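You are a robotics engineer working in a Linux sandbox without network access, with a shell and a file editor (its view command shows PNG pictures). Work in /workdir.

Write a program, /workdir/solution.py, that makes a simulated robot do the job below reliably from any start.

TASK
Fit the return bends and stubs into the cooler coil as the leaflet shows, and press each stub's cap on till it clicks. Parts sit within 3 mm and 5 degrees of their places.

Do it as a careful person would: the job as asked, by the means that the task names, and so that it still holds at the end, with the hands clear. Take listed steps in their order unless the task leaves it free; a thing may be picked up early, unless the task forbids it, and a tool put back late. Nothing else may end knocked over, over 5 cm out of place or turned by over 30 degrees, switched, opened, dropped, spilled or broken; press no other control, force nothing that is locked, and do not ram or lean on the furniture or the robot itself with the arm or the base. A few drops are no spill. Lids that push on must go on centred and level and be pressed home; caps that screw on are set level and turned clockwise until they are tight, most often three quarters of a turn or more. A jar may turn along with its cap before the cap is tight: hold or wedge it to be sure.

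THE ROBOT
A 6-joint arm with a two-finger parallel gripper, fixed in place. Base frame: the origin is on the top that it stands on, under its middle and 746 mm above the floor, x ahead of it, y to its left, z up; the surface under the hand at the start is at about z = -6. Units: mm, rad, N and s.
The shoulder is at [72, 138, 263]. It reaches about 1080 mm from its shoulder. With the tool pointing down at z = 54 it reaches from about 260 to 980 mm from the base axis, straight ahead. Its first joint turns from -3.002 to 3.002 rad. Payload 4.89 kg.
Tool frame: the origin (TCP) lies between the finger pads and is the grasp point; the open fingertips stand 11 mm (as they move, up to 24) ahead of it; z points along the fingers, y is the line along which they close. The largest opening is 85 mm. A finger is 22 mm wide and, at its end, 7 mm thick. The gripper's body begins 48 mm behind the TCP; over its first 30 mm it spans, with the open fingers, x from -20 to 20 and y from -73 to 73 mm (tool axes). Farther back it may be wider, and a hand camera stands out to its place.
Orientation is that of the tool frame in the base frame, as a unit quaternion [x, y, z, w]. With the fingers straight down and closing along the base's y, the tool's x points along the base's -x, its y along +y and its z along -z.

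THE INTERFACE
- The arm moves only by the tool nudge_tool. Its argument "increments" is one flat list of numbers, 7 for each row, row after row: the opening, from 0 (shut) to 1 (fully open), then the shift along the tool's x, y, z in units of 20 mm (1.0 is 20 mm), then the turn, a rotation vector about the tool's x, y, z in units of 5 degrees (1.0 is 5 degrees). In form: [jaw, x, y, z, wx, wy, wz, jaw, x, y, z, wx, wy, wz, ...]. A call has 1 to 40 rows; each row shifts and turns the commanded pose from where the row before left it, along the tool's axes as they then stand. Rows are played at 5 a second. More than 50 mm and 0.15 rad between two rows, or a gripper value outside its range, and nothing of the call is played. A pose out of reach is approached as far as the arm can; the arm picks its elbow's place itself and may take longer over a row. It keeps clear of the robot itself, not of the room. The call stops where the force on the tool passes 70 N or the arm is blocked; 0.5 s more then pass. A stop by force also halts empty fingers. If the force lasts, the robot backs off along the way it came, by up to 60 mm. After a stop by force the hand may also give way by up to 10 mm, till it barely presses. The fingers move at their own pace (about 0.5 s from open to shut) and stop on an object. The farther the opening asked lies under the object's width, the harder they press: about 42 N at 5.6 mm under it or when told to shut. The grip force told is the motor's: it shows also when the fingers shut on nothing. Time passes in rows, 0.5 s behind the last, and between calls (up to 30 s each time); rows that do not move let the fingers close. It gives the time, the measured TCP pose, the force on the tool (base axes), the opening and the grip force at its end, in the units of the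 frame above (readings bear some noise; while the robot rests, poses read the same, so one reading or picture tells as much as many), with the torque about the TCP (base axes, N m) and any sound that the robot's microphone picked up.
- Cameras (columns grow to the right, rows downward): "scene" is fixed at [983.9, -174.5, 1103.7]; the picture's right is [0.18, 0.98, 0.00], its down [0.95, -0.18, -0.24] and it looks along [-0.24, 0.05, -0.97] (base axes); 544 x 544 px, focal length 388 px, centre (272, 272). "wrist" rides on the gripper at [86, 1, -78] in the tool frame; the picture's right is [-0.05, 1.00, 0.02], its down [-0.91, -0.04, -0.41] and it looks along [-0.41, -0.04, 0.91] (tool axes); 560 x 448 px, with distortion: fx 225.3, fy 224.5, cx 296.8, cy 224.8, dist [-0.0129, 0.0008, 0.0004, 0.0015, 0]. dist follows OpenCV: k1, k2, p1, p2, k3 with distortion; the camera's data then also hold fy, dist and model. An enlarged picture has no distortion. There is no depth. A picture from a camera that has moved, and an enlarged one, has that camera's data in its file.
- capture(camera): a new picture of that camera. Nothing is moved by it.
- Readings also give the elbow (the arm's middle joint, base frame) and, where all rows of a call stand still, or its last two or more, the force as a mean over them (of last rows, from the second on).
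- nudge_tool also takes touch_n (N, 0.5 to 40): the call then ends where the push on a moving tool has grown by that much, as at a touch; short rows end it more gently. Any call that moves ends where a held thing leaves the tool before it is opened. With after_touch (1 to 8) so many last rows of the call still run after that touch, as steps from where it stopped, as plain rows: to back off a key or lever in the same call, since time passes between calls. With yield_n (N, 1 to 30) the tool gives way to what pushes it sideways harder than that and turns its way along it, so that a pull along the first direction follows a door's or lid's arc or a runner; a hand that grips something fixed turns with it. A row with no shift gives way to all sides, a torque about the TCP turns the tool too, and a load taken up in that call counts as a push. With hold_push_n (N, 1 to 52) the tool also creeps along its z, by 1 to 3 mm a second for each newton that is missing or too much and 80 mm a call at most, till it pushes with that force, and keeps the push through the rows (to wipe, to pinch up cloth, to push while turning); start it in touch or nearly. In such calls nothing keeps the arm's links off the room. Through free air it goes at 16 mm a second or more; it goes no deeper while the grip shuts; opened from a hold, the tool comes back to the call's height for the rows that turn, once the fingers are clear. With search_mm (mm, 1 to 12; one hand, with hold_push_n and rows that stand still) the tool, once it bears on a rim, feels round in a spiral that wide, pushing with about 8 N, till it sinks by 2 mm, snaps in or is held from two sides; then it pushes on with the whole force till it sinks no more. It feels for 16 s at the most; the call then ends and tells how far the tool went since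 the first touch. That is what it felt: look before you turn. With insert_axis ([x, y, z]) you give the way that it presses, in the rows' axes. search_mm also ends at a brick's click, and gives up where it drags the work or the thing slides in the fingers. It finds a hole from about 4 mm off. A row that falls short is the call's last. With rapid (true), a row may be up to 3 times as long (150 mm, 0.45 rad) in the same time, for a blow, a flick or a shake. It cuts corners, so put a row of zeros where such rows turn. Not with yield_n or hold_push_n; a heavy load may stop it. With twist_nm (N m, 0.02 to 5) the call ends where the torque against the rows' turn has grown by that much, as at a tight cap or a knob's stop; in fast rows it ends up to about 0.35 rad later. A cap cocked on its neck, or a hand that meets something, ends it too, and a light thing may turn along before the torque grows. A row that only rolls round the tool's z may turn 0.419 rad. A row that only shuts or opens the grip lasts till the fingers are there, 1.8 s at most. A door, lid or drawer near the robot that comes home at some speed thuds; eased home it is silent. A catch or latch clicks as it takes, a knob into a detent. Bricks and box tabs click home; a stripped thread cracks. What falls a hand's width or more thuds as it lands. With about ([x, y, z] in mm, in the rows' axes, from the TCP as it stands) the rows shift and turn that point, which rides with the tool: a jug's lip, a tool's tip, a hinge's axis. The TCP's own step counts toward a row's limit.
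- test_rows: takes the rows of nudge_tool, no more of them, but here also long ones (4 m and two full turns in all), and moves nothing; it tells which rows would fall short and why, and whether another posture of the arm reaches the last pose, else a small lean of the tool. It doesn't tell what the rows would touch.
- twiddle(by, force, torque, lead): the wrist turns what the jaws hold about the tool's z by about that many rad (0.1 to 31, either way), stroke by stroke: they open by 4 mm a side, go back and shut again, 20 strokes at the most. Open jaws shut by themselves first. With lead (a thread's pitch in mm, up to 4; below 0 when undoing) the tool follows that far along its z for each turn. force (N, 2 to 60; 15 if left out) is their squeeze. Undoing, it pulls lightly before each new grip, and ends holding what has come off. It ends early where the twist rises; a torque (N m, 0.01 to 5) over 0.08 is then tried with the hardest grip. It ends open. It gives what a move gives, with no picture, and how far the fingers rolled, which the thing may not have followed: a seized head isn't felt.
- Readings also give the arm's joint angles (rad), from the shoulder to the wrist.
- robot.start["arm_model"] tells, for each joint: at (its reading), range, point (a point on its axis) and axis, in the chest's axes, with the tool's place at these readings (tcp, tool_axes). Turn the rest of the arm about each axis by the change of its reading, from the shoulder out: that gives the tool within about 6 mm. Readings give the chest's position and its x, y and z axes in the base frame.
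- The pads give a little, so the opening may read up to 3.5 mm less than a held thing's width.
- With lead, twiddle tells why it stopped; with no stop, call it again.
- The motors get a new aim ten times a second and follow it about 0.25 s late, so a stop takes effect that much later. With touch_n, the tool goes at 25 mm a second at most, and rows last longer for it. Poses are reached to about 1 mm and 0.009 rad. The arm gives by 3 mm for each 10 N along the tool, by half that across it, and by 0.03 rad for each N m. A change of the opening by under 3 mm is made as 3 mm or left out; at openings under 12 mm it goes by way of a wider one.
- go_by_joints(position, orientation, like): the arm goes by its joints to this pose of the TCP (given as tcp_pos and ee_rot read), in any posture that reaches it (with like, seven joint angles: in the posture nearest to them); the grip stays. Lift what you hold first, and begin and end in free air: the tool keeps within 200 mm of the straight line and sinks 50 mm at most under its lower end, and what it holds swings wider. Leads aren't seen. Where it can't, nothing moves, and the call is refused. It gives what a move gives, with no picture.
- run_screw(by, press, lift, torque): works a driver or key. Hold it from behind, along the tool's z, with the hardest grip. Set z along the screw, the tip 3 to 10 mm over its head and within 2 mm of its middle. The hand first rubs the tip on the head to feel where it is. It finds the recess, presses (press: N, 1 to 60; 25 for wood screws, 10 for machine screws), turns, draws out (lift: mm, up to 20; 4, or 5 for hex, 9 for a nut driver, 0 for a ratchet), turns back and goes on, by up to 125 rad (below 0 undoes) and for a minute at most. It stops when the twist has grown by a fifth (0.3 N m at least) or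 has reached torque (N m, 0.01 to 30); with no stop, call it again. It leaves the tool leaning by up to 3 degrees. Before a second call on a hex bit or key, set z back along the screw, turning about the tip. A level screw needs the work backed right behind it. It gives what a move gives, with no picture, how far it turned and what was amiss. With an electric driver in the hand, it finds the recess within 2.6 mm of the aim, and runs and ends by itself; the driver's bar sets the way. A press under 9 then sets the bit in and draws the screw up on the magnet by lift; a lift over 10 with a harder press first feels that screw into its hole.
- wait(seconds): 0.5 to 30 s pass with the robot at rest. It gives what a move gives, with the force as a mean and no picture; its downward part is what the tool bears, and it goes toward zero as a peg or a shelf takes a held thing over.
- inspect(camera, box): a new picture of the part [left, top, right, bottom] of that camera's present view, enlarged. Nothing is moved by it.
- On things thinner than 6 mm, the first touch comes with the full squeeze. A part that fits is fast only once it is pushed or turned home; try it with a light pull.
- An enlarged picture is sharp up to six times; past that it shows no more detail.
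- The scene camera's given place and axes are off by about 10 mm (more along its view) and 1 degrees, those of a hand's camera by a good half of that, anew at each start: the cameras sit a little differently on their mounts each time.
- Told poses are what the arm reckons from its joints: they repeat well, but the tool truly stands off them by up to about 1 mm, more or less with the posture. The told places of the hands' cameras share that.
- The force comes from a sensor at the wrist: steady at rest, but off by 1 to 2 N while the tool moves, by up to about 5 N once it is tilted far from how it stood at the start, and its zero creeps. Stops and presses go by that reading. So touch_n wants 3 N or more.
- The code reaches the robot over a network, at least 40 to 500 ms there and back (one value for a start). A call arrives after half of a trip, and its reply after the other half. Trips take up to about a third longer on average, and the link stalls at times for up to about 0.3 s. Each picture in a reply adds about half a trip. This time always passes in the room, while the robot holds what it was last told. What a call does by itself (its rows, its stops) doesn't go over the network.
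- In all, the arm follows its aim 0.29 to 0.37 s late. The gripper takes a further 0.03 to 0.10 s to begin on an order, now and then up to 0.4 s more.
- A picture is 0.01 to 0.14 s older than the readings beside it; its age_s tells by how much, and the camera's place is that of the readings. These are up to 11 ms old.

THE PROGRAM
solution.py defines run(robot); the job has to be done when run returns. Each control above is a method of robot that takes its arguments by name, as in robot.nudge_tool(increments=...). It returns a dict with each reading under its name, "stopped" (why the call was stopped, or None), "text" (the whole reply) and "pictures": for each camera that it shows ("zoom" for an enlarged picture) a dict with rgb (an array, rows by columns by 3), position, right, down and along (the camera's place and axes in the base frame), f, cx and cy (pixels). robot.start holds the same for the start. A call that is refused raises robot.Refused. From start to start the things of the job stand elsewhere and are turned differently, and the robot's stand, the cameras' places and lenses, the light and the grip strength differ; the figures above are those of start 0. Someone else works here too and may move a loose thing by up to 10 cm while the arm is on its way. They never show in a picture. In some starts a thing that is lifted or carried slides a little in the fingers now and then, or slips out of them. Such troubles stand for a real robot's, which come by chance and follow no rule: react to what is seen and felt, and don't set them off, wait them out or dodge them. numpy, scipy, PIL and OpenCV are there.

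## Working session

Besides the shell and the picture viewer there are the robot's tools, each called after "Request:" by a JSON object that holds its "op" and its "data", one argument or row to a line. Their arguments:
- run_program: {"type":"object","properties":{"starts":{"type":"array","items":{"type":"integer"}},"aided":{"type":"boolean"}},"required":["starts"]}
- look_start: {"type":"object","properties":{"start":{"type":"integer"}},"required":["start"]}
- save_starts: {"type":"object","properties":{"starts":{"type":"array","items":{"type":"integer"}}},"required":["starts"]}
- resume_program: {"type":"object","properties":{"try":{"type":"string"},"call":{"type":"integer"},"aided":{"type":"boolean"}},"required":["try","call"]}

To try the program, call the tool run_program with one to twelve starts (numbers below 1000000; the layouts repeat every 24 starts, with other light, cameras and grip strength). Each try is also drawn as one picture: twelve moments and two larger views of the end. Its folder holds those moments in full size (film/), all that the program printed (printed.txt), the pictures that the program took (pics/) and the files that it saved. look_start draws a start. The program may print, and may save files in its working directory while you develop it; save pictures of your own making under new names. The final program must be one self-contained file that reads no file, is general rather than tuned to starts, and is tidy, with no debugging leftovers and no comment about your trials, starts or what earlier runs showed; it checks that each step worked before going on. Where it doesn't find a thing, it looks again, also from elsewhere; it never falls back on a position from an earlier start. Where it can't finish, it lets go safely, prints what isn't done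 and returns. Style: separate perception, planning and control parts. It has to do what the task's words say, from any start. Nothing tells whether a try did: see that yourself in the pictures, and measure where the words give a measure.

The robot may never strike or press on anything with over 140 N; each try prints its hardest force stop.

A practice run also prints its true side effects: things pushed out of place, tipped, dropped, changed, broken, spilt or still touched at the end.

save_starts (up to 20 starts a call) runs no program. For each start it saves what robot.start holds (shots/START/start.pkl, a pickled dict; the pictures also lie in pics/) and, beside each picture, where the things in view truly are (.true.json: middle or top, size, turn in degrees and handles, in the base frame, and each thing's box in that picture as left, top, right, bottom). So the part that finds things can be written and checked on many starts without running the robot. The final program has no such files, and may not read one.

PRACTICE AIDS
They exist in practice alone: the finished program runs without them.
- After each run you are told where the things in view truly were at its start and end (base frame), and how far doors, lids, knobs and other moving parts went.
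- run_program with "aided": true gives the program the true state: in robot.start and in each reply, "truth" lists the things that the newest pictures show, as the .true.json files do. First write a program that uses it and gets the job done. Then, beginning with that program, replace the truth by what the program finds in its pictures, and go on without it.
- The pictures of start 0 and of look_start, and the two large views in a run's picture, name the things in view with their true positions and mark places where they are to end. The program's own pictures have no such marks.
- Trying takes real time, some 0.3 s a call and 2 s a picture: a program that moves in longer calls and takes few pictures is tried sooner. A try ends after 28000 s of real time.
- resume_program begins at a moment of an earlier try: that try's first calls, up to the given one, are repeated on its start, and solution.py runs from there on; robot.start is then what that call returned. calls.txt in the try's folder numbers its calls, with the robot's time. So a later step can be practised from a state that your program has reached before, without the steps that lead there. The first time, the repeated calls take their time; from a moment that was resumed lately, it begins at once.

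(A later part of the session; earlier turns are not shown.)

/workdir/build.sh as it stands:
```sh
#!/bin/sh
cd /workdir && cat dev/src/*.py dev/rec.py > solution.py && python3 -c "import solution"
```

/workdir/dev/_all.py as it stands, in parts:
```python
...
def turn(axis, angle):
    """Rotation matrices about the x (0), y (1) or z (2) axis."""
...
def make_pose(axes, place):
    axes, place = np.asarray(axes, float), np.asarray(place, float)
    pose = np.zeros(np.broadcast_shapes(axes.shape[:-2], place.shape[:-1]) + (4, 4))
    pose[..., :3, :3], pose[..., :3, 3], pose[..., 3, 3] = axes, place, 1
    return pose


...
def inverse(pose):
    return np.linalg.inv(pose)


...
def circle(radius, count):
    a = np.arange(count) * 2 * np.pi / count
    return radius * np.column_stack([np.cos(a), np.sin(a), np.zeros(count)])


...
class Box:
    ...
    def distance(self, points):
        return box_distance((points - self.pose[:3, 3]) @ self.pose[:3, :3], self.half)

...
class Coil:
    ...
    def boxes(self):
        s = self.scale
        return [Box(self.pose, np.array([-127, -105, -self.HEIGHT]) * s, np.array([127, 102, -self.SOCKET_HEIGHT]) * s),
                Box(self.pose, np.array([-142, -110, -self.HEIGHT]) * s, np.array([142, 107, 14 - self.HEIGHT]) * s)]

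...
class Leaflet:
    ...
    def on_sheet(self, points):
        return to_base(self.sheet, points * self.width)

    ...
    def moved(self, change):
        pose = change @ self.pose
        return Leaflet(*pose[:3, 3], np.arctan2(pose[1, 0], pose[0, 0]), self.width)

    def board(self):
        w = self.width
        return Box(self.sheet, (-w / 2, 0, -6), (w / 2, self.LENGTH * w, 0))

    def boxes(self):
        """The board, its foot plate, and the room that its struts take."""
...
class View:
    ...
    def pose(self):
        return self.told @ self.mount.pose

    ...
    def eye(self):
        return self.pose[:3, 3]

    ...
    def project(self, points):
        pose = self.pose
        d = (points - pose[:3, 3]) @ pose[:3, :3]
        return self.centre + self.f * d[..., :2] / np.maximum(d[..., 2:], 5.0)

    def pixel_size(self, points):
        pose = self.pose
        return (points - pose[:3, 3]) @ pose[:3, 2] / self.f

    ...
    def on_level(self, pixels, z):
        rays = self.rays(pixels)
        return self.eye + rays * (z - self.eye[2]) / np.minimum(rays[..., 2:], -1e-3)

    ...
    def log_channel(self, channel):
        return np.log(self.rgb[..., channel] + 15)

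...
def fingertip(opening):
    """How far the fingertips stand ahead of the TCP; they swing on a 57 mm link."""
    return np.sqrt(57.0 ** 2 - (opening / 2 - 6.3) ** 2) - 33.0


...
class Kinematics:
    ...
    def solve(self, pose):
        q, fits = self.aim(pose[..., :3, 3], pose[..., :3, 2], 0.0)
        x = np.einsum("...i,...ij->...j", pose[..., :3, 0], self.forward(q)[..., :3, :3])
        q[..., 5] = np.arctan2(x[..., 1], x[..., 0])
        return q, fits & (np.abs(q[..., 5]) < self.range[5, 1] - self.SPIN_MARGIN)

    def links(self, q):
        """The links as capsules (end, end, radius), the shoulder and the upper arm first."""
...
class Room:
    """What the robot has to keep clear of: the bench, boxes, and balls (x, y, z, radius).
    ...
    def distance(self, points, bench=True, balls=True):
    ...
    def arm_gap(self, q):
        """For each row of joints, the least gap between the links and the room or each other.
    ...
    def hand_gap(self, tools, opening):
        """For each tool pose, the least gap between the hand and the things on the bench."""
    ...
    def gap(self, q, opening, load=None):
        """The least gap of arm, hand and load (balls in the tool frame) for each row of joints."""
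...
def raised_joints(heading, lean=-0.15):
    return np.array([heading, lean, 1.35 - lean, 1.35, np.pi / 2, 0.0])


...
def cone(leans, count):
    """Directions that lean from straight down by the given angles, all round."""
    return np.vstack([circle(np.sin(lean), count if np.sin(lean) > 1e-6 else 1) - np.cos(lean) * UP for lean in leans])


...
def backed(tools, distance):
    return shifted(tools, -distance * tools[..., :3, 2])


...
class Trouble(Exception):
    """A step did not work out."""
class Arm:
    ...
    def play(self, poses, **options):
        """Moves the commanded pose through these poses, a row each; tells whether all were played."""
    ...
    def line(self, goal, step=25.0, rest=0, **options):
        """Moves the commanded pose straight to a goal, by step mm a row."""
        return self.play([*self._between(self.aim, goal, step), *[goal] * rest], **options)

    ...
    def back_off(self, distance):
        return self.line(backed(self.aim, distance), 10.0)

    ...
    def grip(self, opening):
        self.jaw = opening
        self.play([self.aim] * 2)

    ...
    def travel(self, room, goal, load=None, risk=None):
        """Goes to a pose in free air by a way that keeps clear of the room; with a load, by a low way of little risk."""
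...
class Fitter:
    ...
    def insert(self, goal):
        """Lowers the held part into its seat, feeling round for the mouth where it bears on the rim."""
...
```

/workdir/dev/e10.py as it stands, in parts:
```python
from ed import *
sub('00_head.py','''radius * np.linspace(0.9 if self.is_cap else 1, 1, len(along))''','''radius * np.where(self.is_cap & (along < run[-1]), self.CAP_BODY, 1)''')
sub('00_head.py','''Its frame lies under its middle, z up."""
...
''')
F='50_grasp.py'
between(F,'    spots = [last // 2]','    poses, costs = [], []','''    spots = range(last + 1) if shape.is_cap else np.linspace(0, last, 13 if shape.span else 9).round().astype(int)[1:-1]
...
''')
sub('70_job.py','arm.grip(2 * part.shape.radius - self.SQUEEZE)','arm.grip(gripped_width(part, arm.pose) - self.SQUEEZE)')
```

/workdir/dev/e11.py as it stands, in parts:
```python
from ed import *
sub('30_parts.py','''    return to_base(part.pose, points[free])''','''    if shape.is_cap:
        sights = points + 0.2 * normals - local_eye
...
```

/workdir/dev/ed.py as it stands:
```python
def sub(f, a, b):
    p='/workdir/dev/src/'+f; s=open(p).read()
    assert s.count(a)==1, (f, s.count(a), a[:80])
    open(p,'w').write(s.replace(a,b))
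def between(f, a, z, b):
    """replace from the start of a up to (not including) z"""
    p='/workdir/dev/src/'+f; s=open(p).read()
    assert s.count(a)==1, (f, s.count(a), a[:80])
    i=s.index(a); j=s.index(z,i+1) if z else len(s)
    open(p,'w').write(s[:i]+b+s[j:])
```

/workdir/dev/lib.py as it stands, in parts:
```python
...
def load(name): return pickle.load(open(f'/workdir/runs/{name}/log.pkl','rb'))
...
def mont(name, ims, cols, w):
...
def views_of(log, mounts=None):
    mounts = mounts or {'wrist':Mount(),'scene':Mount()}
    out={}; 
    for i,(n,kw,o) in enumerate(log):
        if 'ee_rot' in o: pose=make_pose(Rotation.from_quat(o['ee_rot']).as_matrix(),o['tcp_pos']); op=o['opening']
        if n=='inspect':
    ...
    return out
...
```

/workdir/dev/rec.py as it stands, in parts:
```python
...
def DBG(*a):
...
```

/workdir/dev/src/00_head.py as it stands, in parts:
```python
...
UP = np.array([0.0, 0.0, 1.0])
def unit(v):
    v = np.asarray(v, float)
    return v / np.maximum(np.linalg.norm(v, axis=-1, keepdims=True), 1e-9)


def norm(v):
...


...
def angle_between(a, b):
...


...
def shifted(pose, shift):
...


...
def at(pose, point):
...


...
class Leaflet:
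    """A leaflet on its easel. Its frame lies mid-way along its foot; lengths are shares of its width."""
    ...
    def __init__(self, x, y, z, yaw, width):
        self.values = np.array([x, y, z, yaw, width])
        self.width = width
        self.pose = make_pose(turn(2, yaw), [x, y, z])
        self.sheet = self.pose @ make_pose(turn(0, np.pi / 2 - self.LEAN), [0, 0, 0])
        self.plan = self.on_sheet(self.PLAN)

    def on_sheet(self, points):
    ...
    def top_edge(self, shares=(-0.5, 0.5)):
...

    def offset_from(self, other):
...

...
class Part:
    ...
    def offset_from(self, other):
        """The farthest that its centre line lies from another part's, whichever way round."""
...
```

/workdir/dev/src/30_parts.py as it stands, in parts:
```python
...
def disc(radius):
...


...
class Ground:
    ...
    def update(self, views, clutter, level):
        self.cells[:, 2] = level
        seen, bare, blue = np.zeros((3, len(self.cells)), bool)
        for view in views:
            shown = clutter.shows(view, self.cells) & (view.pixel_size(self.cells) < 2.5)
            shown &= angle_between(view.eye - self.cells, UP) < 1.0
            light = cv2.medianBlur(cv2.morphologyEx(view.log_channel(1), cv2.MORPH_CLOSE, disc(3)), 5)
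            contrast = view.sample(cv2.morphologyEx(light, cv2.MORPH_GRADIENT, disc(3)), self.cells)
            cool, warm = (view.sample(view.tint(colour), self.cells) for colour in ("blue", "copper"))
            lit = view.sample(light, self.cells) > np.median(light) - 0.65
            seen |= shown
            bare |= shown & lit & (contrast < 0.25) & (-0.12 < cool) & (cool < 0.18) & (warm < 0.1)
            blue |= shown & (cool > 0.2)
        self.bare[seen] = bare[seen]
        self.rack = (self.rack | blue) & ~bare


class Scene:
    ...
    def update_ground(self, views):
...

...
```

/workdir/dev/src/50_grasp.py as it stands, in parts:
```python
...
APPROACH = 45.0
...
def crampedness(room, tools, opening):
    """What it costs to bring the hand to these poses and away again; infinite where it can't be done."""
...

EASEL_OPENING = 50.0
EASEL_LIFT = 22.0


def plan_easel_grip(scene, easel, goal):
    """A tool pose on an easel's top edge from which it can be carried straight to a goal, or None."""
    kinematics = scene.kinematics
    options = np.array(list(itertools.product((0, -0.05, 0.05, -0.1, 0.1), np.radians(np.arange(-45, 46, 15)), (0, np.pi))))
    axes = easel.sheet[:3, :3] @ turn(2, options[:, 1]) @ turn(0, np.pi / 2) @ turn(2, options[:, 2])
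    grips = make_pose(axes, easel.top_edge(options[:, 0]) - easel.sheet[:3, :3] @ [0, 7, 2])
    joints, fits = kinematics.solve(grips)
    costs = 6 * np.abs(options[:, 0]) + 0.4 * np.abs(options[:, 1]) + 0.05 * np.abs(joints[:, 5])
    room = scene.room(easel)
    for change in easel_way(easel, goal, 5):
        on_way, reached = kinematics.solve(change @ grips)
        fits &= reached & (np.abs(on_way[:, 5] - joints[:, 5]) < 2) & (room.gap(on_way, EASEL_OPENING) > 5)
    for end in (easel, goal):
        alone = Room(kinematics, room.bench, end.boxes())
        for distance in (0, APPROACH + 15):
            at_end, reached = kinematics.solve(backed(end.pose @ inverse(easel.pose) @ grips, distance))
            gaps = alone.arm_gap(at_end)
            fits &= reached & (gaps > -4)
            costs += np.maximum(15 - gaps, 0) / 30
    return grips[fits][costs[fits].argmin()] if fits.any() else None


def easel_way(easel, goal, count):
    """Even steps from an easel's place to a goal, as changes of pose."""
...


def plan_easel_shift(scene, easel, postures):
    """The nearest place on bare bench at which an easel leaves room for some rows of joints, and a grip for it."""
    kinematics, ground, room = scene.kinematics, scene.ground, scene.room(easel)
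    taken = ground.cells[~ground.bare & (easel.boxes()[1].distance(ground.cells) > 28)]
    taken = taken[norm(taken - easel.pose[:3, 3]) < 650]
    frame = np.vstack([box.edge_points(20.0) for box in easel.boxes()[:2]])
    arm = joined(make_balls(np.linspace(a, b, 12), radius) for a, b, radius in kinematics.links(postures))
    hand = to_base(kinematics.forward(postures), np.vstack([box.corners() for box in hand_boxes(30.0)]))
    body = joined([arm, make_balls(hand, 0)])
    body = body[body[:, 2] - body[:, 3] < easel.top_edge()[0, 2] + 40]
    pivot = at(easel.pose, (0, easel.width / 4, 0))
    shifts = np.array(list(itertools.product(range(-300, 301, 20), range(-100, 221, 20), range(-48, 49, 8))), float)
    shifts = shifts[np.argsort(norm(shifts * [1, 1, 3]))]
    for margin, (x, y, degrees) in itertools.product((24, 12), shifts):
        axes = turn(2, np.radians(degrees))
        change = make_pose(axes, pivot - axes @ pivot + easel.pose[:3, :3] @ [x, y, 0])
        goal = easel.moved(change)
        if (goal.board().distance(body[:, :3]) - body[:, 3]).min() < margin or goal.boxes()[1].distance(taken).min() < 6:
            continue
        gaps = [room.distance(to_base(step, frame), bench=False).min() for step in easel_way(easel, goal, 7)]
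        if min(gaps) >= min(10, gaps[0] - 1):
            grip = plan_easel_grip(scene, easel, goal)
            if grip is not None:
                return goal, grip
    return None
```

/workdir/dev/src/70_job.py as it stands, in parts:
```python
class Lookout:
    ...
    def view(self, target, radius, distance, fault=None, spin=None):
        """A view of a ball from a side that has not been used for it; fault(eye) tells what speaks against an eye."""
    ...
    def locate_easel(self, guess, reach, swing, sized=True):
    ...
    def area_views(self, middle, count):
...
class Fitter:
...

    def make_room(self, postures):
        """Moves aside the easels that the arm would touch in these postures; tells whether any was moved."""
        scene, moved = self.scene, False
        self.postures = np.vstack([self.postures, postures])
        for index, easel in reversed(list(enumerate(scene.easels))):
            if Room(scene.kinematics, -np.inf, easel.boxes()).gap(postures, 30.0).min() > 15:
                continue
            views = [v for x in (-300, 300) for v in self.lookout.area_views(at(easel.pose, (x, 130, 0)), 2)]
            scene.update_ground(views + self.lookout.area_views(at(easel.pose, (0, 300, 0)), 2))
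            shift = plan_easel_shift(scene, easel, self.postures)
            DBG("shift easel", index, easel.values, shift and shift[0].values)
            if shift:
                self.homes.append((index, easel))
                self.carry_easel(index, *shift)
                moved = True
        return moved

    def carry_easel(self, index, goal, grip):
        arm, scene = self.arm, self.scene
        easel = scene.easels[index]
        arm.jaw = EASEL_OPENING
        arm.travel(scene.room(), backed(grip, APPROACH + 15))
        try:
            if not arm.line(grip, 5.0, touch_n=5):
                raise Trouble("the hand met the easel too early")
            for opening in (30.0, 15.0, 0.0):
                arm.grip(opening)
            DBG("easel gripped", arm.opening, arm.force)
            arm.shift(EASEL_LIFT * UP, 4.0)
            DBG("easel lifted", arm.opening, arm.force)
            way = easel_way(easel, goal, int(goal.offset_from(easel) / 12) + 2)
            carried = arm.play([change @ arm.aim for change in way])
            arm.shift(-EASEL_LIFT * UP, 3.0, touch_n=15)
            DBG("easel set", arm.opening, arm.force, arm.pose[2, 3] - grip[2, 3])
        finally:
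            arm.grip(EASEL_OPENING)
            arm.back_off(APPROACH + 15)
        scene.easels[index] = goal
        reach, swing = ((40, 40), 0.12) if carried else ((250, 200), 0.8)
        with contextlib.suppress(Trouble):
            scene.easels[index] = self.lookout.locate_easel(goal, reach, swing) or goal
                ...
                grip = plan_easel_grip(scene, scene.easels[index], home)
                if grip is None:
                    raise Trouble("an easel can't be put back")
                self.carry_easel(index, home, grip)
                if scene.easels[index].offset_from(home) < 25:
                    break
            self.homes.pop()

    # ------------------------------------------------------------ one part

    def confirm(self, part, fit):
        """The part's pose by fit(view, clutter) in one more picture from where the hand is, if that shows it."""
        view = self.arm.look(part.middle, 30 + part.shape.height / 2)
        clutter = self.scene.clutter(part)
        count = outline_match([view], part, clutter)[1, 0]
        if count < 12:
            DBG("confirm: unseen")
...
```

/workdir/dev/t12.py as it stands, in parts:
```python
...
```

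View /workdir/v/seq.png

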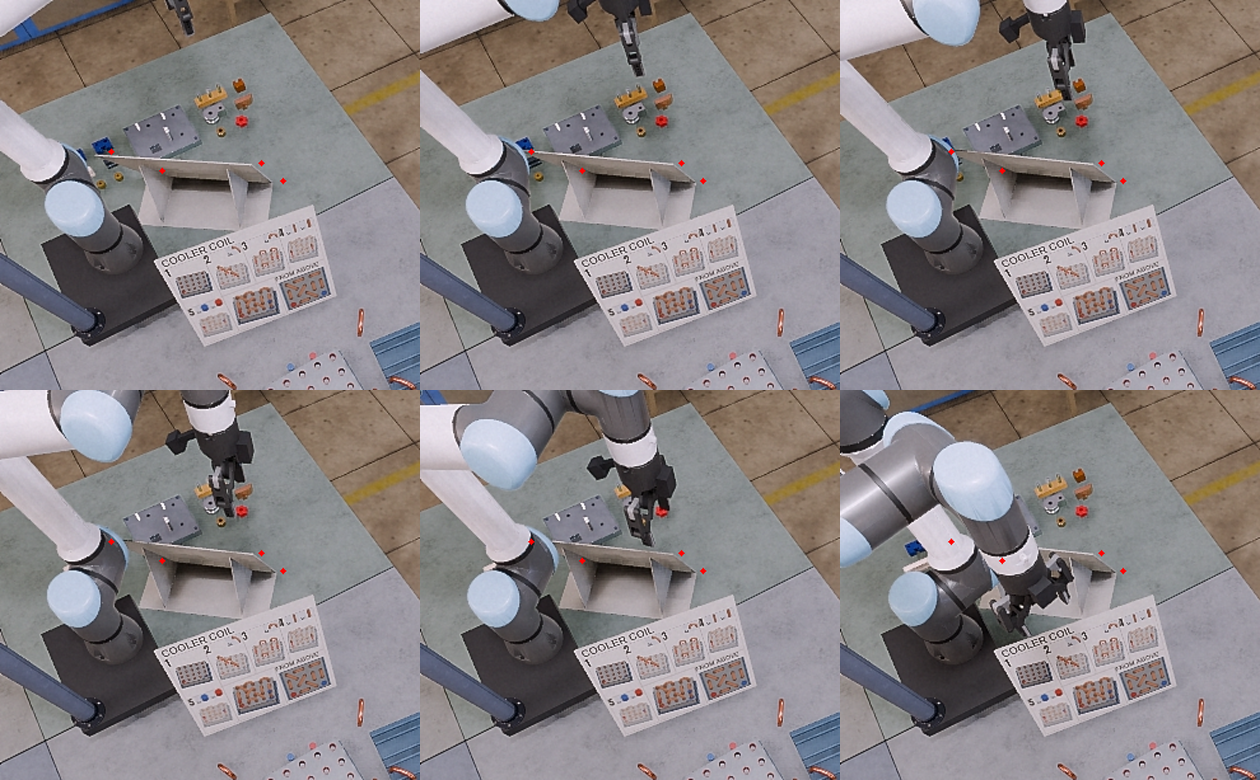

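```bash
cd /workdir/dev; cat > e12.py <<'E'
from ed import *
F='50_grasp.py'
between(F,'def plan_easel_grip','    room = scene.room(easel)\n    for change','''def plan_easel_grip(scene, easel, goal, slides=True):
    """A tool pose on an easel's top edge from which it can be carried straight to a goal, or None.

    For a slide along its own length, one on a side edge will also do.
    """
    kinematics = scene.kinematics
    spots = [(x, easel.LENGTH - 0.017, tilt) for x in (0, -0.05, 0.05, -0.1, 0.1) for tilt in range(-45, 46, 15)]
    if slides:
        spots += [(-0.475 * side, y, tilt * side) for side in (1, -1) for y in (0.2, 0.3, 0.4) for tilt in (45, 60, 75)]
    x, y, tilt, flip = np.array([(*spot, flip) for spot in spots for flip in (0, np.pi)]).T
    axes = easel.sheet[:3, :3] @ turn(2, np.radians(tilt)) @ turn(0, np.pi / 2) @ turn(2, flip)
    grips = make_pose(axes, easel.on_sheet(np.column_stack([x, y, 0 * x - 0.005])))
    joints, fits = kinematics.solve(grips)
    costs = 6 * np.abs(x) + 0.007 * np.abs(tilt) + 0.05 * np.abs(joints[:, 5])
''')
sub(F,'grip = plan_easel_grip(scene, easel, goal)\n','grip = plan_easel_grip(scene, easel, goal, y == degrees == 0)\n')
E
python e12.py; cd ..; cat > dev/t13.py <<'E'
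import sys,time; sys.path.insert(0,'/workdir/dev')
from t12 import *
scene,i,postures=pickle.load(open('dev/scene8.pkl','rb')); easel=scene.easels[i]
kinematics, ground, room = scene.kinematics, scene.ground, scene.room(easel)
hs=np.arange(-0.2,-1.2,-0.05); a,b,r=kinematics.links(np.array([raised_joints(h) for h in hs]))[0]; print(hs,(easel.board().distance(b)-r).round())
taken = ground.cells[~ground.bare & (easel.boxes()[1].distance(ground.cells) > 28)]
goal=easel.moved(make_pose(np.eye(3),easel.pose[:3,:3]@[-140,0,0]))
g=plan_easel_grip(scene,easel,goal); print(g, g is not None and kinematics.solve(g))
bad=taken[goal.boxes()[1].distance(taken)<6]; print(bad)
log=load('018_start8'); V=views_of(log); ims=[]
for k in V:
    if k>41:
        im=np.clip(V[k].rgb,0,255).astype(np.uint8).copy()
        for p in V[k].project(bad): cv2.circle(im,tuple(int(x) for x in p),9,(255,0,0),1)
        ims.append(im)
mont('seq',ims,3,400)
E
python dev/t13.py
```

```text
[-0.2  -0.25 -0.3  -0.35 -0.4  -0.45 -0.5  -0.55 -0.6  -0.65 -0.7  -0.75 -0.8  -0.85 -0.9  -0.95 -1.   -1.05 -1.1  -1.15] [ 13.   7.   2.  -2.  -6.  -8.  -9. -10. -10. -10.  -9.  -9.  -7.  -6.  -4.  -2.   1.   4.   7.  10.]
None False
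[[ 558.46 -112.1    -0.41]
 [ 567.46 -111.94   -0.41]
 [ 576.46 -111.78   -0.41]]
```

View /workdir/v/seq.png

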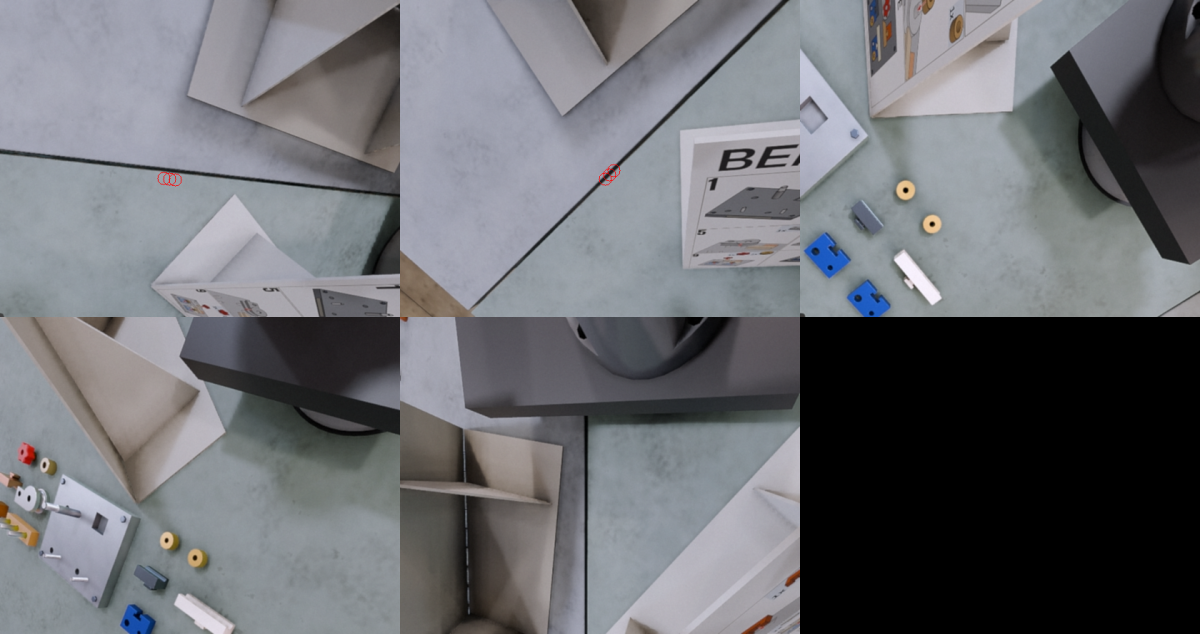

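```bash
cd /workdir; cat > dev/t13.py <<'E'
import sys,time; sys.path.insert(0,'/workdir/dev')
from t12 import *
scene,i,postures=pickle.load(open('dev/scene8.pkl','rb')); easel=scene.easels[i]
kinematics, ground, room = scene.kinematics, scene.ground, scene.room(easel)
goal=easel.moved(make_pose(np.eye(3),easel.pose[:3,:3]@[-140,0,0]))
spots=[(-0.475,y,t) for y in (0.12,0.2,0.3) for t in (30,45,60,75)]
x, y, tilt, flip = np.array([(*spot, flip) for spot in spots for flip in (0, np.pi)]).T
axes = easel.sheet[:3, :3] @ turn(2, np.radians(tilt)) @ turn(0, np.pi / 2) @ turn(2, flip)
grips = make_pose(axes, easel.on_sheet(np.column_stack([x, y, 0 * x - 0.005])))
q,f=kinematics.solve(grips); q2,f2=kinematics.solve(goal.pose@inverse(easel.pose)@grips); q3,f3=kinematics.solve(backed(grips,60));  q4,f4=kinematics.solve(backed(goal.pose@inverse(easel.pose)@grips,60))
A=Room(kinematics,0,easel.boxes())
for k in range(0,len(q)): print(y[k],tilt[k],int(flip[k]),q[k][[0,2,4,5]],int(f[k]),int(f2[k]),int(f3[k]),int(f4[k]),room.gap(np.array([q[k],q2[k]]),50).round(),A.arm_gap(np.array([q[k],q3[k]])).round(),A.hand_gap(backed(grips[k:k+1],60),50).round())
E
python dev/t13.py
```

```text
0.12 30.0 0 [-0.45  2.    1.04 -0.12] 1 1 1 1 [-19. -27.] [-21.  -9.] [-28.]
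0.12 30.0 3 [-0.45  2.    1.04  3.02] 0 0 1 1 [-19. -27.] [-21.  -9.] [14.]
0.12 45.0 0 [-0.43  1.78  1.07 -0.25] 1 1 1 1 [-37.   6.] [-7. -8.] [1.]
0.12 45.0 3 [-0.43  1.78  1.07  2.89] 1 1 1 1 [-37.  -3.] [-7. -8.] [23.]
0.12 60.0 0 [-0.4   1.55  1.13 -0.36] 1 1 1 1 [-25.   6.] [-6. -7.] [28.]
0.12 60.0 3 [-0.4   1.55  1.13  2.78] 1 1 1 1 [-30. -30.] [-6. -7.] [28.]
0.12 75.0 0 [-0.37  1.32  1.2  -0.45] 1 1 1 0 [-14. -14.] [-3. -5.] [32.]
0.12 75.0 3 [-0.37  1.32  1.2   2.69] 1 1 1 0 [-53. -53.] [-3. -5.] [32.]
0.2 30.0 0 [-0.48  2.01  1.05 -0.15] 1 1 1 1 [1. 0.] [-8. -9.] [-28.]
0.2 30.0 3 [-0.48  2.01  1.05  2.99] 0 1 1 1 [1. 0.] [-8. -9.] [14.]
0.2 45.0 0 [-0.46  1.79  1.09 -0.27] 1 1 1 1 [-13.  32.] [-8. -9.] [2.]
0.2 45.0 3 [-0.46  1.79  1.09  2.87] 1 1 1 1 [-13.  26.] [-8. -9.] [23.]
0.2 60.0 0 [-0.43  1.57  1.15 -0.37] 1 1 1 1 [-34.  35.] [-7. -8.] [28.]
0.2 60.0 3 [-0.43  1.57  1.15  2.77] 1 1 1 1 [-34.  -1.] [-7. -8.] [28.]
0.2 75.0 0 [-0.39  1.35  1.22 -0.46] 1 1 1 0 [4. 9.] [-5. -7.] [32.]
0.2 75.0 3 [-0.39  1.35  1.22  2.69] 1 1 1 0 [-24. -24.] [-5. -7.] [32.]
0.3 30.0 0 [-0.52  2.02  1.07 -0.19] 1 1 1 1 [36. 37.] [ -9. -10.] [-27.]
0.3 30.0 3 [-0.52  2.02  1.07  2.95] 1 1 1 1 [36. 37.] [ -9. -10.] [14.]
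0.3 45.0 0 [-0.49  1.8   1.12 -0.3 ] 1 1 1 1 [24. 54.] [-9. -9.] [-0.]
0.3 45.0 3 [-0.49  1.8   1.12  2.84] 1 1 1 1 [24. 54.] [-9. -9.] [23.]
0.3 60.0 0 [-0.46  1.59  1.18 -0.39] 1 1 1 1 [-5. 60.] [-8. -9.] [28.]
0.3 60.0 3 [-0.46  1.59  1.18  2.75] 1 1 1 1 [-5. 34.] [-8. -9.] [28.]
0.3 75.0 0 [-0.42  1.39  1.25 -0.46] 1 1 1 1 [ 4. 31.] [-7. -8.] [32.]
0.3 75.0 3 [-0.42  1.39  1.25  2.68] 1 1 1 1 [ 4. 11.] [-7. -8.] [32.]
```

```bash
cd /workdir/dev; cat > e13.py <<'E'
from ed import *
F='50_grasp.py'
between(F,'def plan_easel_grip','    room = scene.room(easel)\n    for change','''def plan_easel_grip(scene, easel, goal):
    """A hold on an easel's top edge by which it can be carried straight to a goal, or None."""
    kinematics = scene.kinematics
    options = np.array(list(itertools.product((0, -0.05, 0.05, -0.1, 0.1), np.radians(np.arange(-45, 46, 15)), (0, np.pi))))
    axes = easel.sheet[:3, :3] @ turn(2, options[:, 1]) @ turn(0, np.pi / 2) @ turn(2, options[:, 2])
    grips = make_pose(axes, easel.top_edge(options[:, 0]) - easel.sheet[:3, :3] @ [0, 7, 2])
    joints, fits = kinematics.solve(grips)
    costs = 6 * np.abs(options[:, 0]) + 0.4 * np.abs(options[:, 1]) + 0.05 * np.abs(joints[:, 5])
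''')
sub(F,'''    return grips[fits][costs[fits].argmin()] if fits.any() else None
''','''    return Hold(grips[fits][costs[fits].argmin()], True) if fits.any() else None


def plan_easel_push(scene, easel, goal):
    """A hold beside an easel from which the shut fingertips push it along its length toward a goal, or None."""
    shift = goal.middle - easel.middle
    side = -np.sign(shift @ easel.pose[:3, 0])
    z = np.repeat(cone(np.radians([15, 30, 45]), 12), 2, 0)
    x = unit(np.cross(easel.pose[:3, 0], z)) * np.resize([1, -1], len(z))[:, None]
    tip = easel.on_sheet(np.array([[side * (0.5 + EASEL_RUN_UP / easel.width), 0.38, 0]]))
    tools = backed(make_pose(np.stack([x, np.cross(z, x), z], -1), tip), fingertip(0.0))
    costs = crampedness(scene.room(), tools, 0.0) + 0.05 * np.abs(scene.kinematics.solve(tools)[0][:, 5])
    costs += crampedness(scene.room(easel), shifted(tools, shift), 0.0) + 0.5 * angle_between(z, -UP)
    return Hold(tools[costs.argmin()], False) if np.isfinite(costs.min()) else None
''')
sub(F,'''EASEL_OPENING = 50.0
''','''Hold = collections.namedtuple("Hold", "tool grips")

EASEL_OPENING = 50.0
EASEL_RUN_UP = 25.0
''')
sub(F,'''            grip = plan_easel_grip(scene, easel, goal, y == degrees == 0)
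            if grip is not None:
                return goal, grip
''','''            hold = plan_hold(scene, easel, goal)
            if hold:
                return goal, hold
''')
sub(F,'''    for margin, (x, y, degrees) in itertools.product((24, 12), shifts):
''','''    slides = shifts[~shifts[:, 1:].any(1)]
    for plan_hold, margin, (x, y, degrees) in itertools.chain(itertools.product([plan_easel_grip], (24, 12), shifts),
                                                              itertools.product([plan_easel_push], (24, 12), slides)):
''')
sub(F,'''    pivot = at(easel.pose, (0, easel.width / 4, 0))
''','')
sub(F,'pivot - axes @ pivot','easel.middle - axes @ easel.middle')
sub(F,'and a grip for it."""','and a hold for it."""')
sub('00_head.py','''        self.plan = self.on_sheet(self.PLAN)
''','''        self.middle = at(self.pose, (0, self.DEPTH * width / 2, 0))
        self.plan = self.on_sheet(self.PLAN)
''')
sub('30_parts.py','''            light = cv2.medianBlur(cv2.morphologyEx(view.log_channel(1), cv2.MORPH_CLOSE, disc(3)), 5)
''','''            seams = disc(np.clip(4.5 / view.pixel_size(view.on_level(view.size / 2, level)), 3, 8))
            light = cv2.medianBlur(cv2.morphologyEx(view.log_channel(1), cv2.MORPH_CLOSE, seams), 5)
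''')
F='70_job.py'
between(F,'    def make_room','    # ------------------------------------------------------------ one part','''    def make_room(self, postures):
        """Moves aside the easels that the arm would touch in these postures; tells whether any was moved."""
        scene, count = self.scene, len(self.homes)
        self.postures = np.vstack([self.postures, postures])
        for index in np.repeat(range(len(scene.easels)), 2)[::-1]:
            easel = scene.easels[index]
            if Room(scene.kinematics, -np.inf, easel.boxes()).gap(postures, 30.0).min() > 15:
                continue
            views = [v for x in (-300, 300) for v in self.lookout.area_views(at(easel.pose, (x, 130, 0)), 2)]
            scene.update_ground(views + self.lookout.area_views(at(easel.pose, (0, 300, 0)), 2))
            shift = plan_easel_shift(scene, easel, self.postures)
            DBG("shift easel", index, easel.values, shift and (shift[0].values.round(2), shift[1].grips))
            if shift:
                self.homes.append((index, easel))
                self.move_easel(index, *shift)
        return len(self.homes) > count

    def carry_easel(self, easel, goal, tool):
        arm = self.arm
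        arm.jaw = EASEL_OPENING
        arm.travel(self.scene.room(), backed(tool, APPROACH + 15))
        try:
            if not arm.line(tool, 5.0, touch_n=5):
                raise Trouble("the hand met the easel too early")
            for opening in (30.0, 15.0, 0.0):
                arm.grip(opening)
            arm.shift(EASEL_LIFT * UP, 4.0)
            arm.play([change @ arm.aim for change in easel_way(easel, goal, int(goal.offset_from(easel) / 12) + 2)])
            arm.shift(-EASEL_LIFT * UP, 3.0, touch_n=15)
        finally:
            arm.grip(EASEL_OPENING)
            arm.back_off(APPROACH + 15)

    def push_easel(self, easel, goal, tool):
        arm, shift = self.arm, goal.middle - easel.middle
        arm.jaw = 0.0
        arm.travel(self.scene.room(), tool)
        arm.shift(shift + 0.7 * EASEL_RUN_UP * unit(shift), 4.0, touch_n=15)
        arm.shift(-EASEL_RUN_UP * unit(shift))

    def move_easel(self, index, goal, hold):
        scene = self.scene
        (self.carry_easel if hold.grips else self.push_easel)(scene.easels[index], goal, hold.tool)
        scene.easels[index] = goal
        with contextlib.suppress(Trouble):
            scene.easels[index] = (self.lookout.locate_easel(goal, (50, 50), 0.2)
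                                   or self.lookout.locate_easel(goal, (250, 200), 0.8) or goal)

    def put_easels_back(self):
        scene = self.scene
        while self.homes:
            index, home = self.homes.pop()
            for _ in range(3):
                easel = scene.easels[index]
                if norm(easel.middle - home.middle) < 20 and easel.offset_from(home) < 45:
                    break
                hold = plan_easel_grip(scene, easel, home) or plan_easel_push(scene, easel, home)
                if not hold:
                    raise Trouble("an easel can't be put back")
                self.move_easel(index, home, hold)

''')
E
python e13.py; cd ..; cat > dev/t13.py <<'E'
import sys,time; sys.path.insert(0,'/workdir/dev')
from t12 import *
scene,i,postures=pickle.load(open('dev/scene8.pkl','rb')); scene.easels=[Leaflet(*e.values) for e in scene.easels]; easel=scene.easels[i]
V=views_of(load('018_start8')); scene.update_ground([V[k] for k in V if k>41])
t=time.time(); g,h=plan_easel_shift(scene,easel,postures); print(g.values,h,time.time()-t,scene.kinematics.solve(h.tool))
scene.easels[i]=g; print(plan_easel_grip(scene,g,easel)); h=plan_easel_push(scene,g,easel); print(h, scene.kinematics.solve(np.array([h.tool,shifted(h.tool,easel.middle-g.middle)])))
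E
python dev/t13.py
```

```text
[544.16  88.72  -0.41   2.53 411.01] Hold(tool=array([[ -0.56,  -0.83,  -0.  , 180.24],
       [ -0.8 ,   0.54,  -0.26, 256.59],
       [  0.21,  -0.15,  -0.97, 157.69],
       [  0.  ,   0.  ,   0.  ,   1.  ]]), grips=False) 36.70206594467163 (array([ 0.81, -0.16,  2.5 ,  2.15,  1.75, -0.15]), np.True_)
None
Hold(tool=array([[  -0.57,   -0.78,   -0.26,  693.37],
       [  -0.81,    0.59,    0.  , -108.14],
       [   0.15,    0.21,   -0.97,  157.69],
       [   0.  ,    0.  ,    0.  ,    1.  ]]), grips=False) (array([[-0.35,  0.63,  1.44,  1.83,  1.66, -1.27],
       [-0.27,  0.35,  1.89,  1.99,  1.64, -1.2 ]]), array([ True,  True]))
```

```bash
cd /workdir; ./build.sh; python -c "import solution"; df -h . | tail -1
```

```text
/dev/vda        252G  6.1G   76G   8% /
```

Request:
{"op": "run_program", "data": {
  "starts": [8,12,13,15,16,17],
  "aided": true
}}

```text
start 8: the program ran to its end; ended at 1548 s after 975 calls; force stops 0; side effects: none; picture: runs/020_start8/film.png
truly, at the start (base frame, mm): long return bend middle [570.0, -511.0, 25.0], turned 56.0 degrees; short return bend middle [-123.0, -625.0, 25.0], turned -100.0 degrees; short return bend middle [156.0, -475.0, 25.0], turned -68.0 degrees; short return bend middle [307.0, -780.0, 25.0], turned 27.0 degrees; long return bend middle [575.0, -730.0, 30.0], turned -54.0 degrees; short return bend middle [43.0, -489.0, 25.0], turned 22.0 degrees; short return bend middle [57.0, -790.0, 25.0], turned -165.0 degrees; short return bend middle [-14.0, -464.0, 25.0], turned 86.0 degrees; long return bend middle [485.0, -736.0, 25.0], turned -114.0 degrees; short copper stub middle [802.0, -668.0, 28.0], turned 92.0 degrees; long copper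 stub middle [697.0, -695.0, 47.0], turned 135.0 degrees; die set leaflet middle [353.0, 100.0, 131.0], turned 146.0 degrees
truly, at the end (base frame, mm): long return bend middle [322.0, -650.0, 103.0], turned 45.0 degrees; short return bend middle [439.0, -650.0, 103.0], turned -89.0 degrees; short return bend middle [415.0, -580.0, 103.0], turned 0.0 degrees; short return bend middle [252.0, -651.0, 103.0], turned 91.0 degrees; long return bend middle [369.0, -697.0, 103.0], turned -45.0 degrees; short return bend middle [321.0, -581.0, 103.0], turned -179.0 degrees; short return bend middle [392.0, -650.0, 103.0], turned -89.0 degrees; short return bend middle [322.0, -721.0, 103.0], turned -179.0 degrees; long return bend middle [275.0, -604.0, 103.0], turned 135.0 degrees; long copper stub middle [439.0, -720.0, 119.0], turned 106.0 degrees; red stub cap middle [252.0, -721.0, 130.0], turned -63.0 degrees; blue stub cap middle [329.0, -526.0, 7.0], turned 171.0 degrees

start 12: the program ran to its end; ended at 1099 s after 695 calls; force stops 0; side effects: none; picture: runs/020_start12/film.png
truly, at the start (base frame, mm): long return bend middle [1071.0, -32.0, 23.0], turned 44.0 degrees; short return bend middle [361.0, -593.0, 23.0], turned 65.0 degrees; short return bend middle [560.0, -593.0, 23.0], turned 28.0 degrees; short return bend middle [509.0, -378.0, 28.0], turned 48.0 degrees; long return bend middle [931.0, -144.0, 28.0], turned -37.0 degrees; short return bend middle [393.0, -271.0, 23.0], turned -68.0 degrees; short return bend middle [563.0, -443.0, 28.0], turned 51.0 degrees; short return bend middle [490.0, -512.0, 28.0], turned 53.0 degrees; long return bend middle [915.0, -220.0, 28.0], turned -124.0 degrees; short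 copper stub middle [822.0, -364.0, 25.0], turned -165.0 degrees; long copper stub middle [967.0, -96.0, 45.0], turned 138.0 degrees; red stub cap middle [877.0, -283.0, 5.0], turned 127.0 degrees; blue stub cap middle [645.0, -126.0, 5.0], turned 32.0 degrees; coil leaflet middle [570.0, 20.0, 135.0], turned 48.0 degrees; die set leaflet middle [274.0, 413.0, 135.0], turned -138.0 degrees
truly, at the end (base frame, mm): long return bend middle [614.0, -299.0, 101.0], turned 175.0 degrees; short return bend middle [635.0, -251.0, 101.0], turned -141.0 degrees; short return bend middle [625.0, -350.0, 101.0], turned -51.0 degrees; short return bend middle [708.0, -192.0, 101.0], turned 39.0 degrees; long return bend middle [747.0, -312.0, 101.0], turned -6.0 degrees; short return bend middle [725.0, -360.0, 101.0], turned 40.0 degrees; short return bend middle [735.0, -261.0, 101.0], turned -51.0 degrees; short return bend middle [771.0, -231.0, 101.0], turned 129.0 degrees; long return bend middle [680.0, -306.0, 101.0], turned 84.0 degrees; short copper stub middle [670.0, -405.0, 103.0], turned 30.0 degrees; long copper stub middle [816.0, -286.0, 118.0], turned 126.0 degrees; red stub cap middle [670.0, -405.0, 128.0], turned -102.0 degrees; blue stub cap middle [816.0, -286.0, 156.0], turned 33.0 degrees

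start 13: the program ran to its end; ended at 2259 s after 1267 calls; force stops 0; side effects: none; picture: runs/020_start13/film.png
truly, at the start (base frame, mm): long return bend middle [887.0, 249.0, 21.0], turned 179.0 degrees; short return bend middle [689.0, -402.0, 21.0], turned -105.0 degrees; short return bend middle [312.0, -381.0, 21.0], turned -35.0 degrees; short return bend middle [567.0, -236.0, 24.0], turned -1.0 degrees; long return bend middle [702.0, 63.0, 21.0], turned -54.0 degrees; short return bend middle [465.0, -516.0, 21.0], turned -31.0 degrees; short return bend middle [521.0, -569.0, 21.0], turned -92.0 degrees; short return bend middle [477.0, -189.0, 21.0], turned 26.0 degrees; long return bend middle [1067.0, -6.0, 21.0], turned -128.0 degrees; short copper stub middle [683.0, 11.0, 24.0], turned 165.0 degrees; long copper stub middle [982.0, 96.0, 43.0], turned 82.0 degrees; red stub cap middle [528.0, -127.0, 3.0], turned -135.0 degrees; blue stub cap middle [776.0, 118.0, 3.0], turned -170.0 degrees; coil leaflet middle [488.0, 105.0, 138.0], turned 50.0 degrees; die set leaflet middle [163.0, 415.0, 138.0], turned -135.0 degrees
truly, at the end (base frame, mm): long return bend middle [780.0, -167.0, 101.0], turned -179.0 degrees; short return bend middle [764.0, -218.0, 101.0], turned 46.0 degrees; short return bend middle [661.0, -119.0, 101.0], turned 45.0 degrees; short return bend middle [796.0, -83.0, 101.0], turned -45.0 degrees; long return bend middle [645.0, -169.0, 101.0], turned 1.0 degrees; short return bend middle [763.0, -117.0, 101.0], turned -45.0 degrees; short return bend middle [663.0, -220.0, 101.0], turned -44.0 degrees; short return bend middle [728.0, -50.0, 101.0], turned 46.0 degrees; long return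 bend middle [713.0, -168.0, 101.0], turned 91.0 degrees; short copper stub middle [714.0, -270.0, 103.0], turned 166.0 degrees; long copper stub middle [890.0, 17.0, 8.0], turned 147.0 degrees; red stub cap middle [714.0, -270.0, 128.0], turned -150.0 degrees; blue stub cap middle [776.0, 118.0, 3.0], turned -170.0 degrees

start 15: the program ran to its end; ended at 1923 s after 1036 calls; force stops 0; side effects: none; picture: runs/020_start15/film.png
truly, at the start (base frame, mm): long return bend middle [800.0, 202.0, 17.0], turned -135.0 degrees; short return bend middle [295.0, -439.0, 17.0], turned -9.0 degrees; short return bend middle [466.0, -249.0, 17.0], turned -42.0 degrees; short return bend middle [522.0, -381.0, 22.0], turned -135.0 degrees; long return bend middle [1108.0, 28.0, 17.0], turned -40.0 degrees; short return bend middle [528.0, -187.0, 17.0], turned 67.0 degrees; short return bend middle [780.0, -324.0, 17.0], turned -15.0 degrees; short return bend middle [360.0, -284.0, 17.0], turned 43.0 degrees; long return bend middle [1077.0, -60.0, 17.0], turned -155.0 degrees; short copper stub middle [926.0, 162.0, 19.0], turned -28.0 degrees; long copper stub middle [945.0, 1.0, 38.0], turned 170.0 degrees; red stub cap middle [571.0, -130.0, -1.0], turned -177.0 degrees; blue stub cap middle [808.0, 73.0, -1.0], turned -23.0 degrees; die set leaflet middle [174.0, 345.0, 125.0], turned -162.0 degrees
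truly, at the end (base frame, mm): long return bend middle [758.0, -219.0, 94.0], turned 178.0 degrees; short return bend middle [713.0, -103.0, 94.0], turned 43.0 degrees; short return bend middle [778.0, -138.0, 94.0], turned -47.0 degrees; short return bend middle [739.0, -268.0, 94.0], turned 43.0 degrees; long return bend middle [1108.0, 28.0, 17.0], turned -40.0 degrees; short return bend middle [743.0, -170.0, 94.0], turned 133.0 degrees; short return bend middle [641.0, -265.0, 94.0], turned -47.0 degrees; short return bend middle [645.0, -166.0, 94.0], turned -136.0 degrees; long return bend middle [627.0, -215.0, 94.0], turned 178.0 degrees; short copper stub middle [689.0, -316.0, 96.0], turned -74.0 degrees; long copper stub middle [825.0, -189.0, 110.0], turned 155.0 degrees; red stub cap middle [689.0, -316.0, 120.0], turned -162.0 degrees; blue stub cap middle [825.0, -189.0, 148.0], turned -96.0 degrees

start 16: the program ran to its end; ended at 1116 s after 703 calls; force stops 0; side effects: none; picture: runs/020_start16/film.png
truly, at the start (base frame, mm): long return bend middle [1026.0, 187.0, 23.0], turned -25.0 degrees; short return bend middle [362.0, 17.0, 23.0], turned -155.0 degrees; short return bend middle [306.0, -53.0, 23.0], turned -53.0 degrees; short return bend middle [366.0, -204.0, 28.0], turned -17.0 degrees; long return bend middle [467.0, 19.0, 23.0], turned -78.0 degrees; short return bend middle [194.0, -127.0, 23.0], turned -131.0 degrees; short return bend middle [631.0, -208.0, 23.0], turned -138.0 degrees; short return bend middle [370.0, -369.0, 23.0], turned 36.0 degrees; long return bend middle [793.0, 225.0, 23.0], turned 44.0 degrees; short copper stub middle [803.0, -40.0, 26.0], turned 43.0 degrees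; long copper stub middle [918.0, 155.0, 45.0], turned -8.0 degrees; red stub cap middle [592.0, 209.0, 4.0], turned 112.0 degrees; blue stub cap middle [734.0, 245.0, 4.0], turned 166.0 degrees; coil leaflet middle [421.0, 279.0, 135.0], turned 37.0 degrees
truly, at the end (base frame, mm): long return bend middle [686.0, -53.0, 104.0], turned -6.0 degrees; short return bend middle [647.0, 73.0, 104.0], turned -141.0 degrees; short return bend middle [572.0, 11.0, 104.0], turned 39.0 degrees; short return bend middle [713.0, 30.0, 104.0], turned -51.0 degrees; long return bend middle [618.0, -46.0, 104.0], turned -96.0 degrees; short return bend middle [663.0, -103.0, 104.0], turned 39.0 degrees; short return bend middle [561.0, -92.0, 104.0], turned -50.0 degrees; short return bend middle [675.0, 0.0, 104.0], turned 129.0 degrees; long return bend middle [549.0, -39.0, 104.0], turned -6.0 degrees; short copper stub middle [606.0, -148.0, 107.0], turned -137.0 degrees; long copper stub middle [758.0, -26.0, 121.0], turned -24.0 degrees; red stub cap middle [606.0, -148.0, 132.0], turned 80.0 degrees; blue stub cap middle [758.0, -26.0, 161.0], turned 135.0 degrees

start 17: the program ran to its end; ended at 1665 s after 1037 calls; force stops 0; side effects: none; picture: runs/020_start17/film.png
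truly, at the start (base frame, mm): long return bend middle [485.0, 312.0, 17.0], turned -30.0 degrees; short return bend middle [1046.0, -286.0, 17.0], turned -51.0 degrees; short return bend middle [911.0, -73.0, 17.0], turned 111.0 degrees; short return bend middle [760.0, -319.0, 17.0], turned 61.0 degrees; long return bend middle [710.0, 104.0, 17.0], turned 145.0 degrees; short return bend middle [895.0, -194.0, 22.0], turned -160.0 degrees; short return bend middle [637.0, -306.0, 17.0], turned -139.0 degrees; short return bend middle [767.0, -380.0, 17.0], turned -136.0 degrees; long return bend middle [406.0, -45.0, 17.0], turned -134.0 degrees; short copper stub middle [513.0, 80.0, 20.0], turned 70.0 degrees; long copper stub middle [397.0, 222.0, 38.0], turned 125.0 degrees; red stub cap middle [372.0, 44.0, -1.0], turned 0.0 degrees; blue stub cap middle [610.0, -203.0, -1.0], turned -77.0 degrees; coil leaflet middle [377.0, -299.0, 135.0], turned 139.0 degrees
truly, at the end (base frame, mm): long return bend middle [665.0, -98.0, 95.0], turned -88.0 degrees; short return bend middle [615.0, -84.0, 95.0], turned -43.0 degrees; short return bend middle [711.0, 19.0, 95.0], turned 136.0 degrees; short return bend middle [612.0, 16.0, 95.0], turned -133.0 degrees; long return bend middle [663.0, -32.0, 95.0], turned -178.0 degrees; short return bend middle [546.0, -20.0, 95.0], turned 136.0 degrees; short return bend middle [714.0, -81.0, 95.0], turned 47.0 degrees; short return bend middle [577.0, 48.0, 95.0], turned -133.0 degrees; long return bend middle [660.0, 34.0, 95.0], turned 92.0 degrees; short copper stub middle [762.0, -29.0, 97.0], turned -164.0 degrees; long copper stub middle [625.0, 99.0, 111.0], turned 108.0 degrees; red stub cap middle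 [762.0, -29.0, 122.0], turned 23.0 degrees; blue stub cap middle [625.0, 99.0, 150.0], turned -124.0 degrees
```

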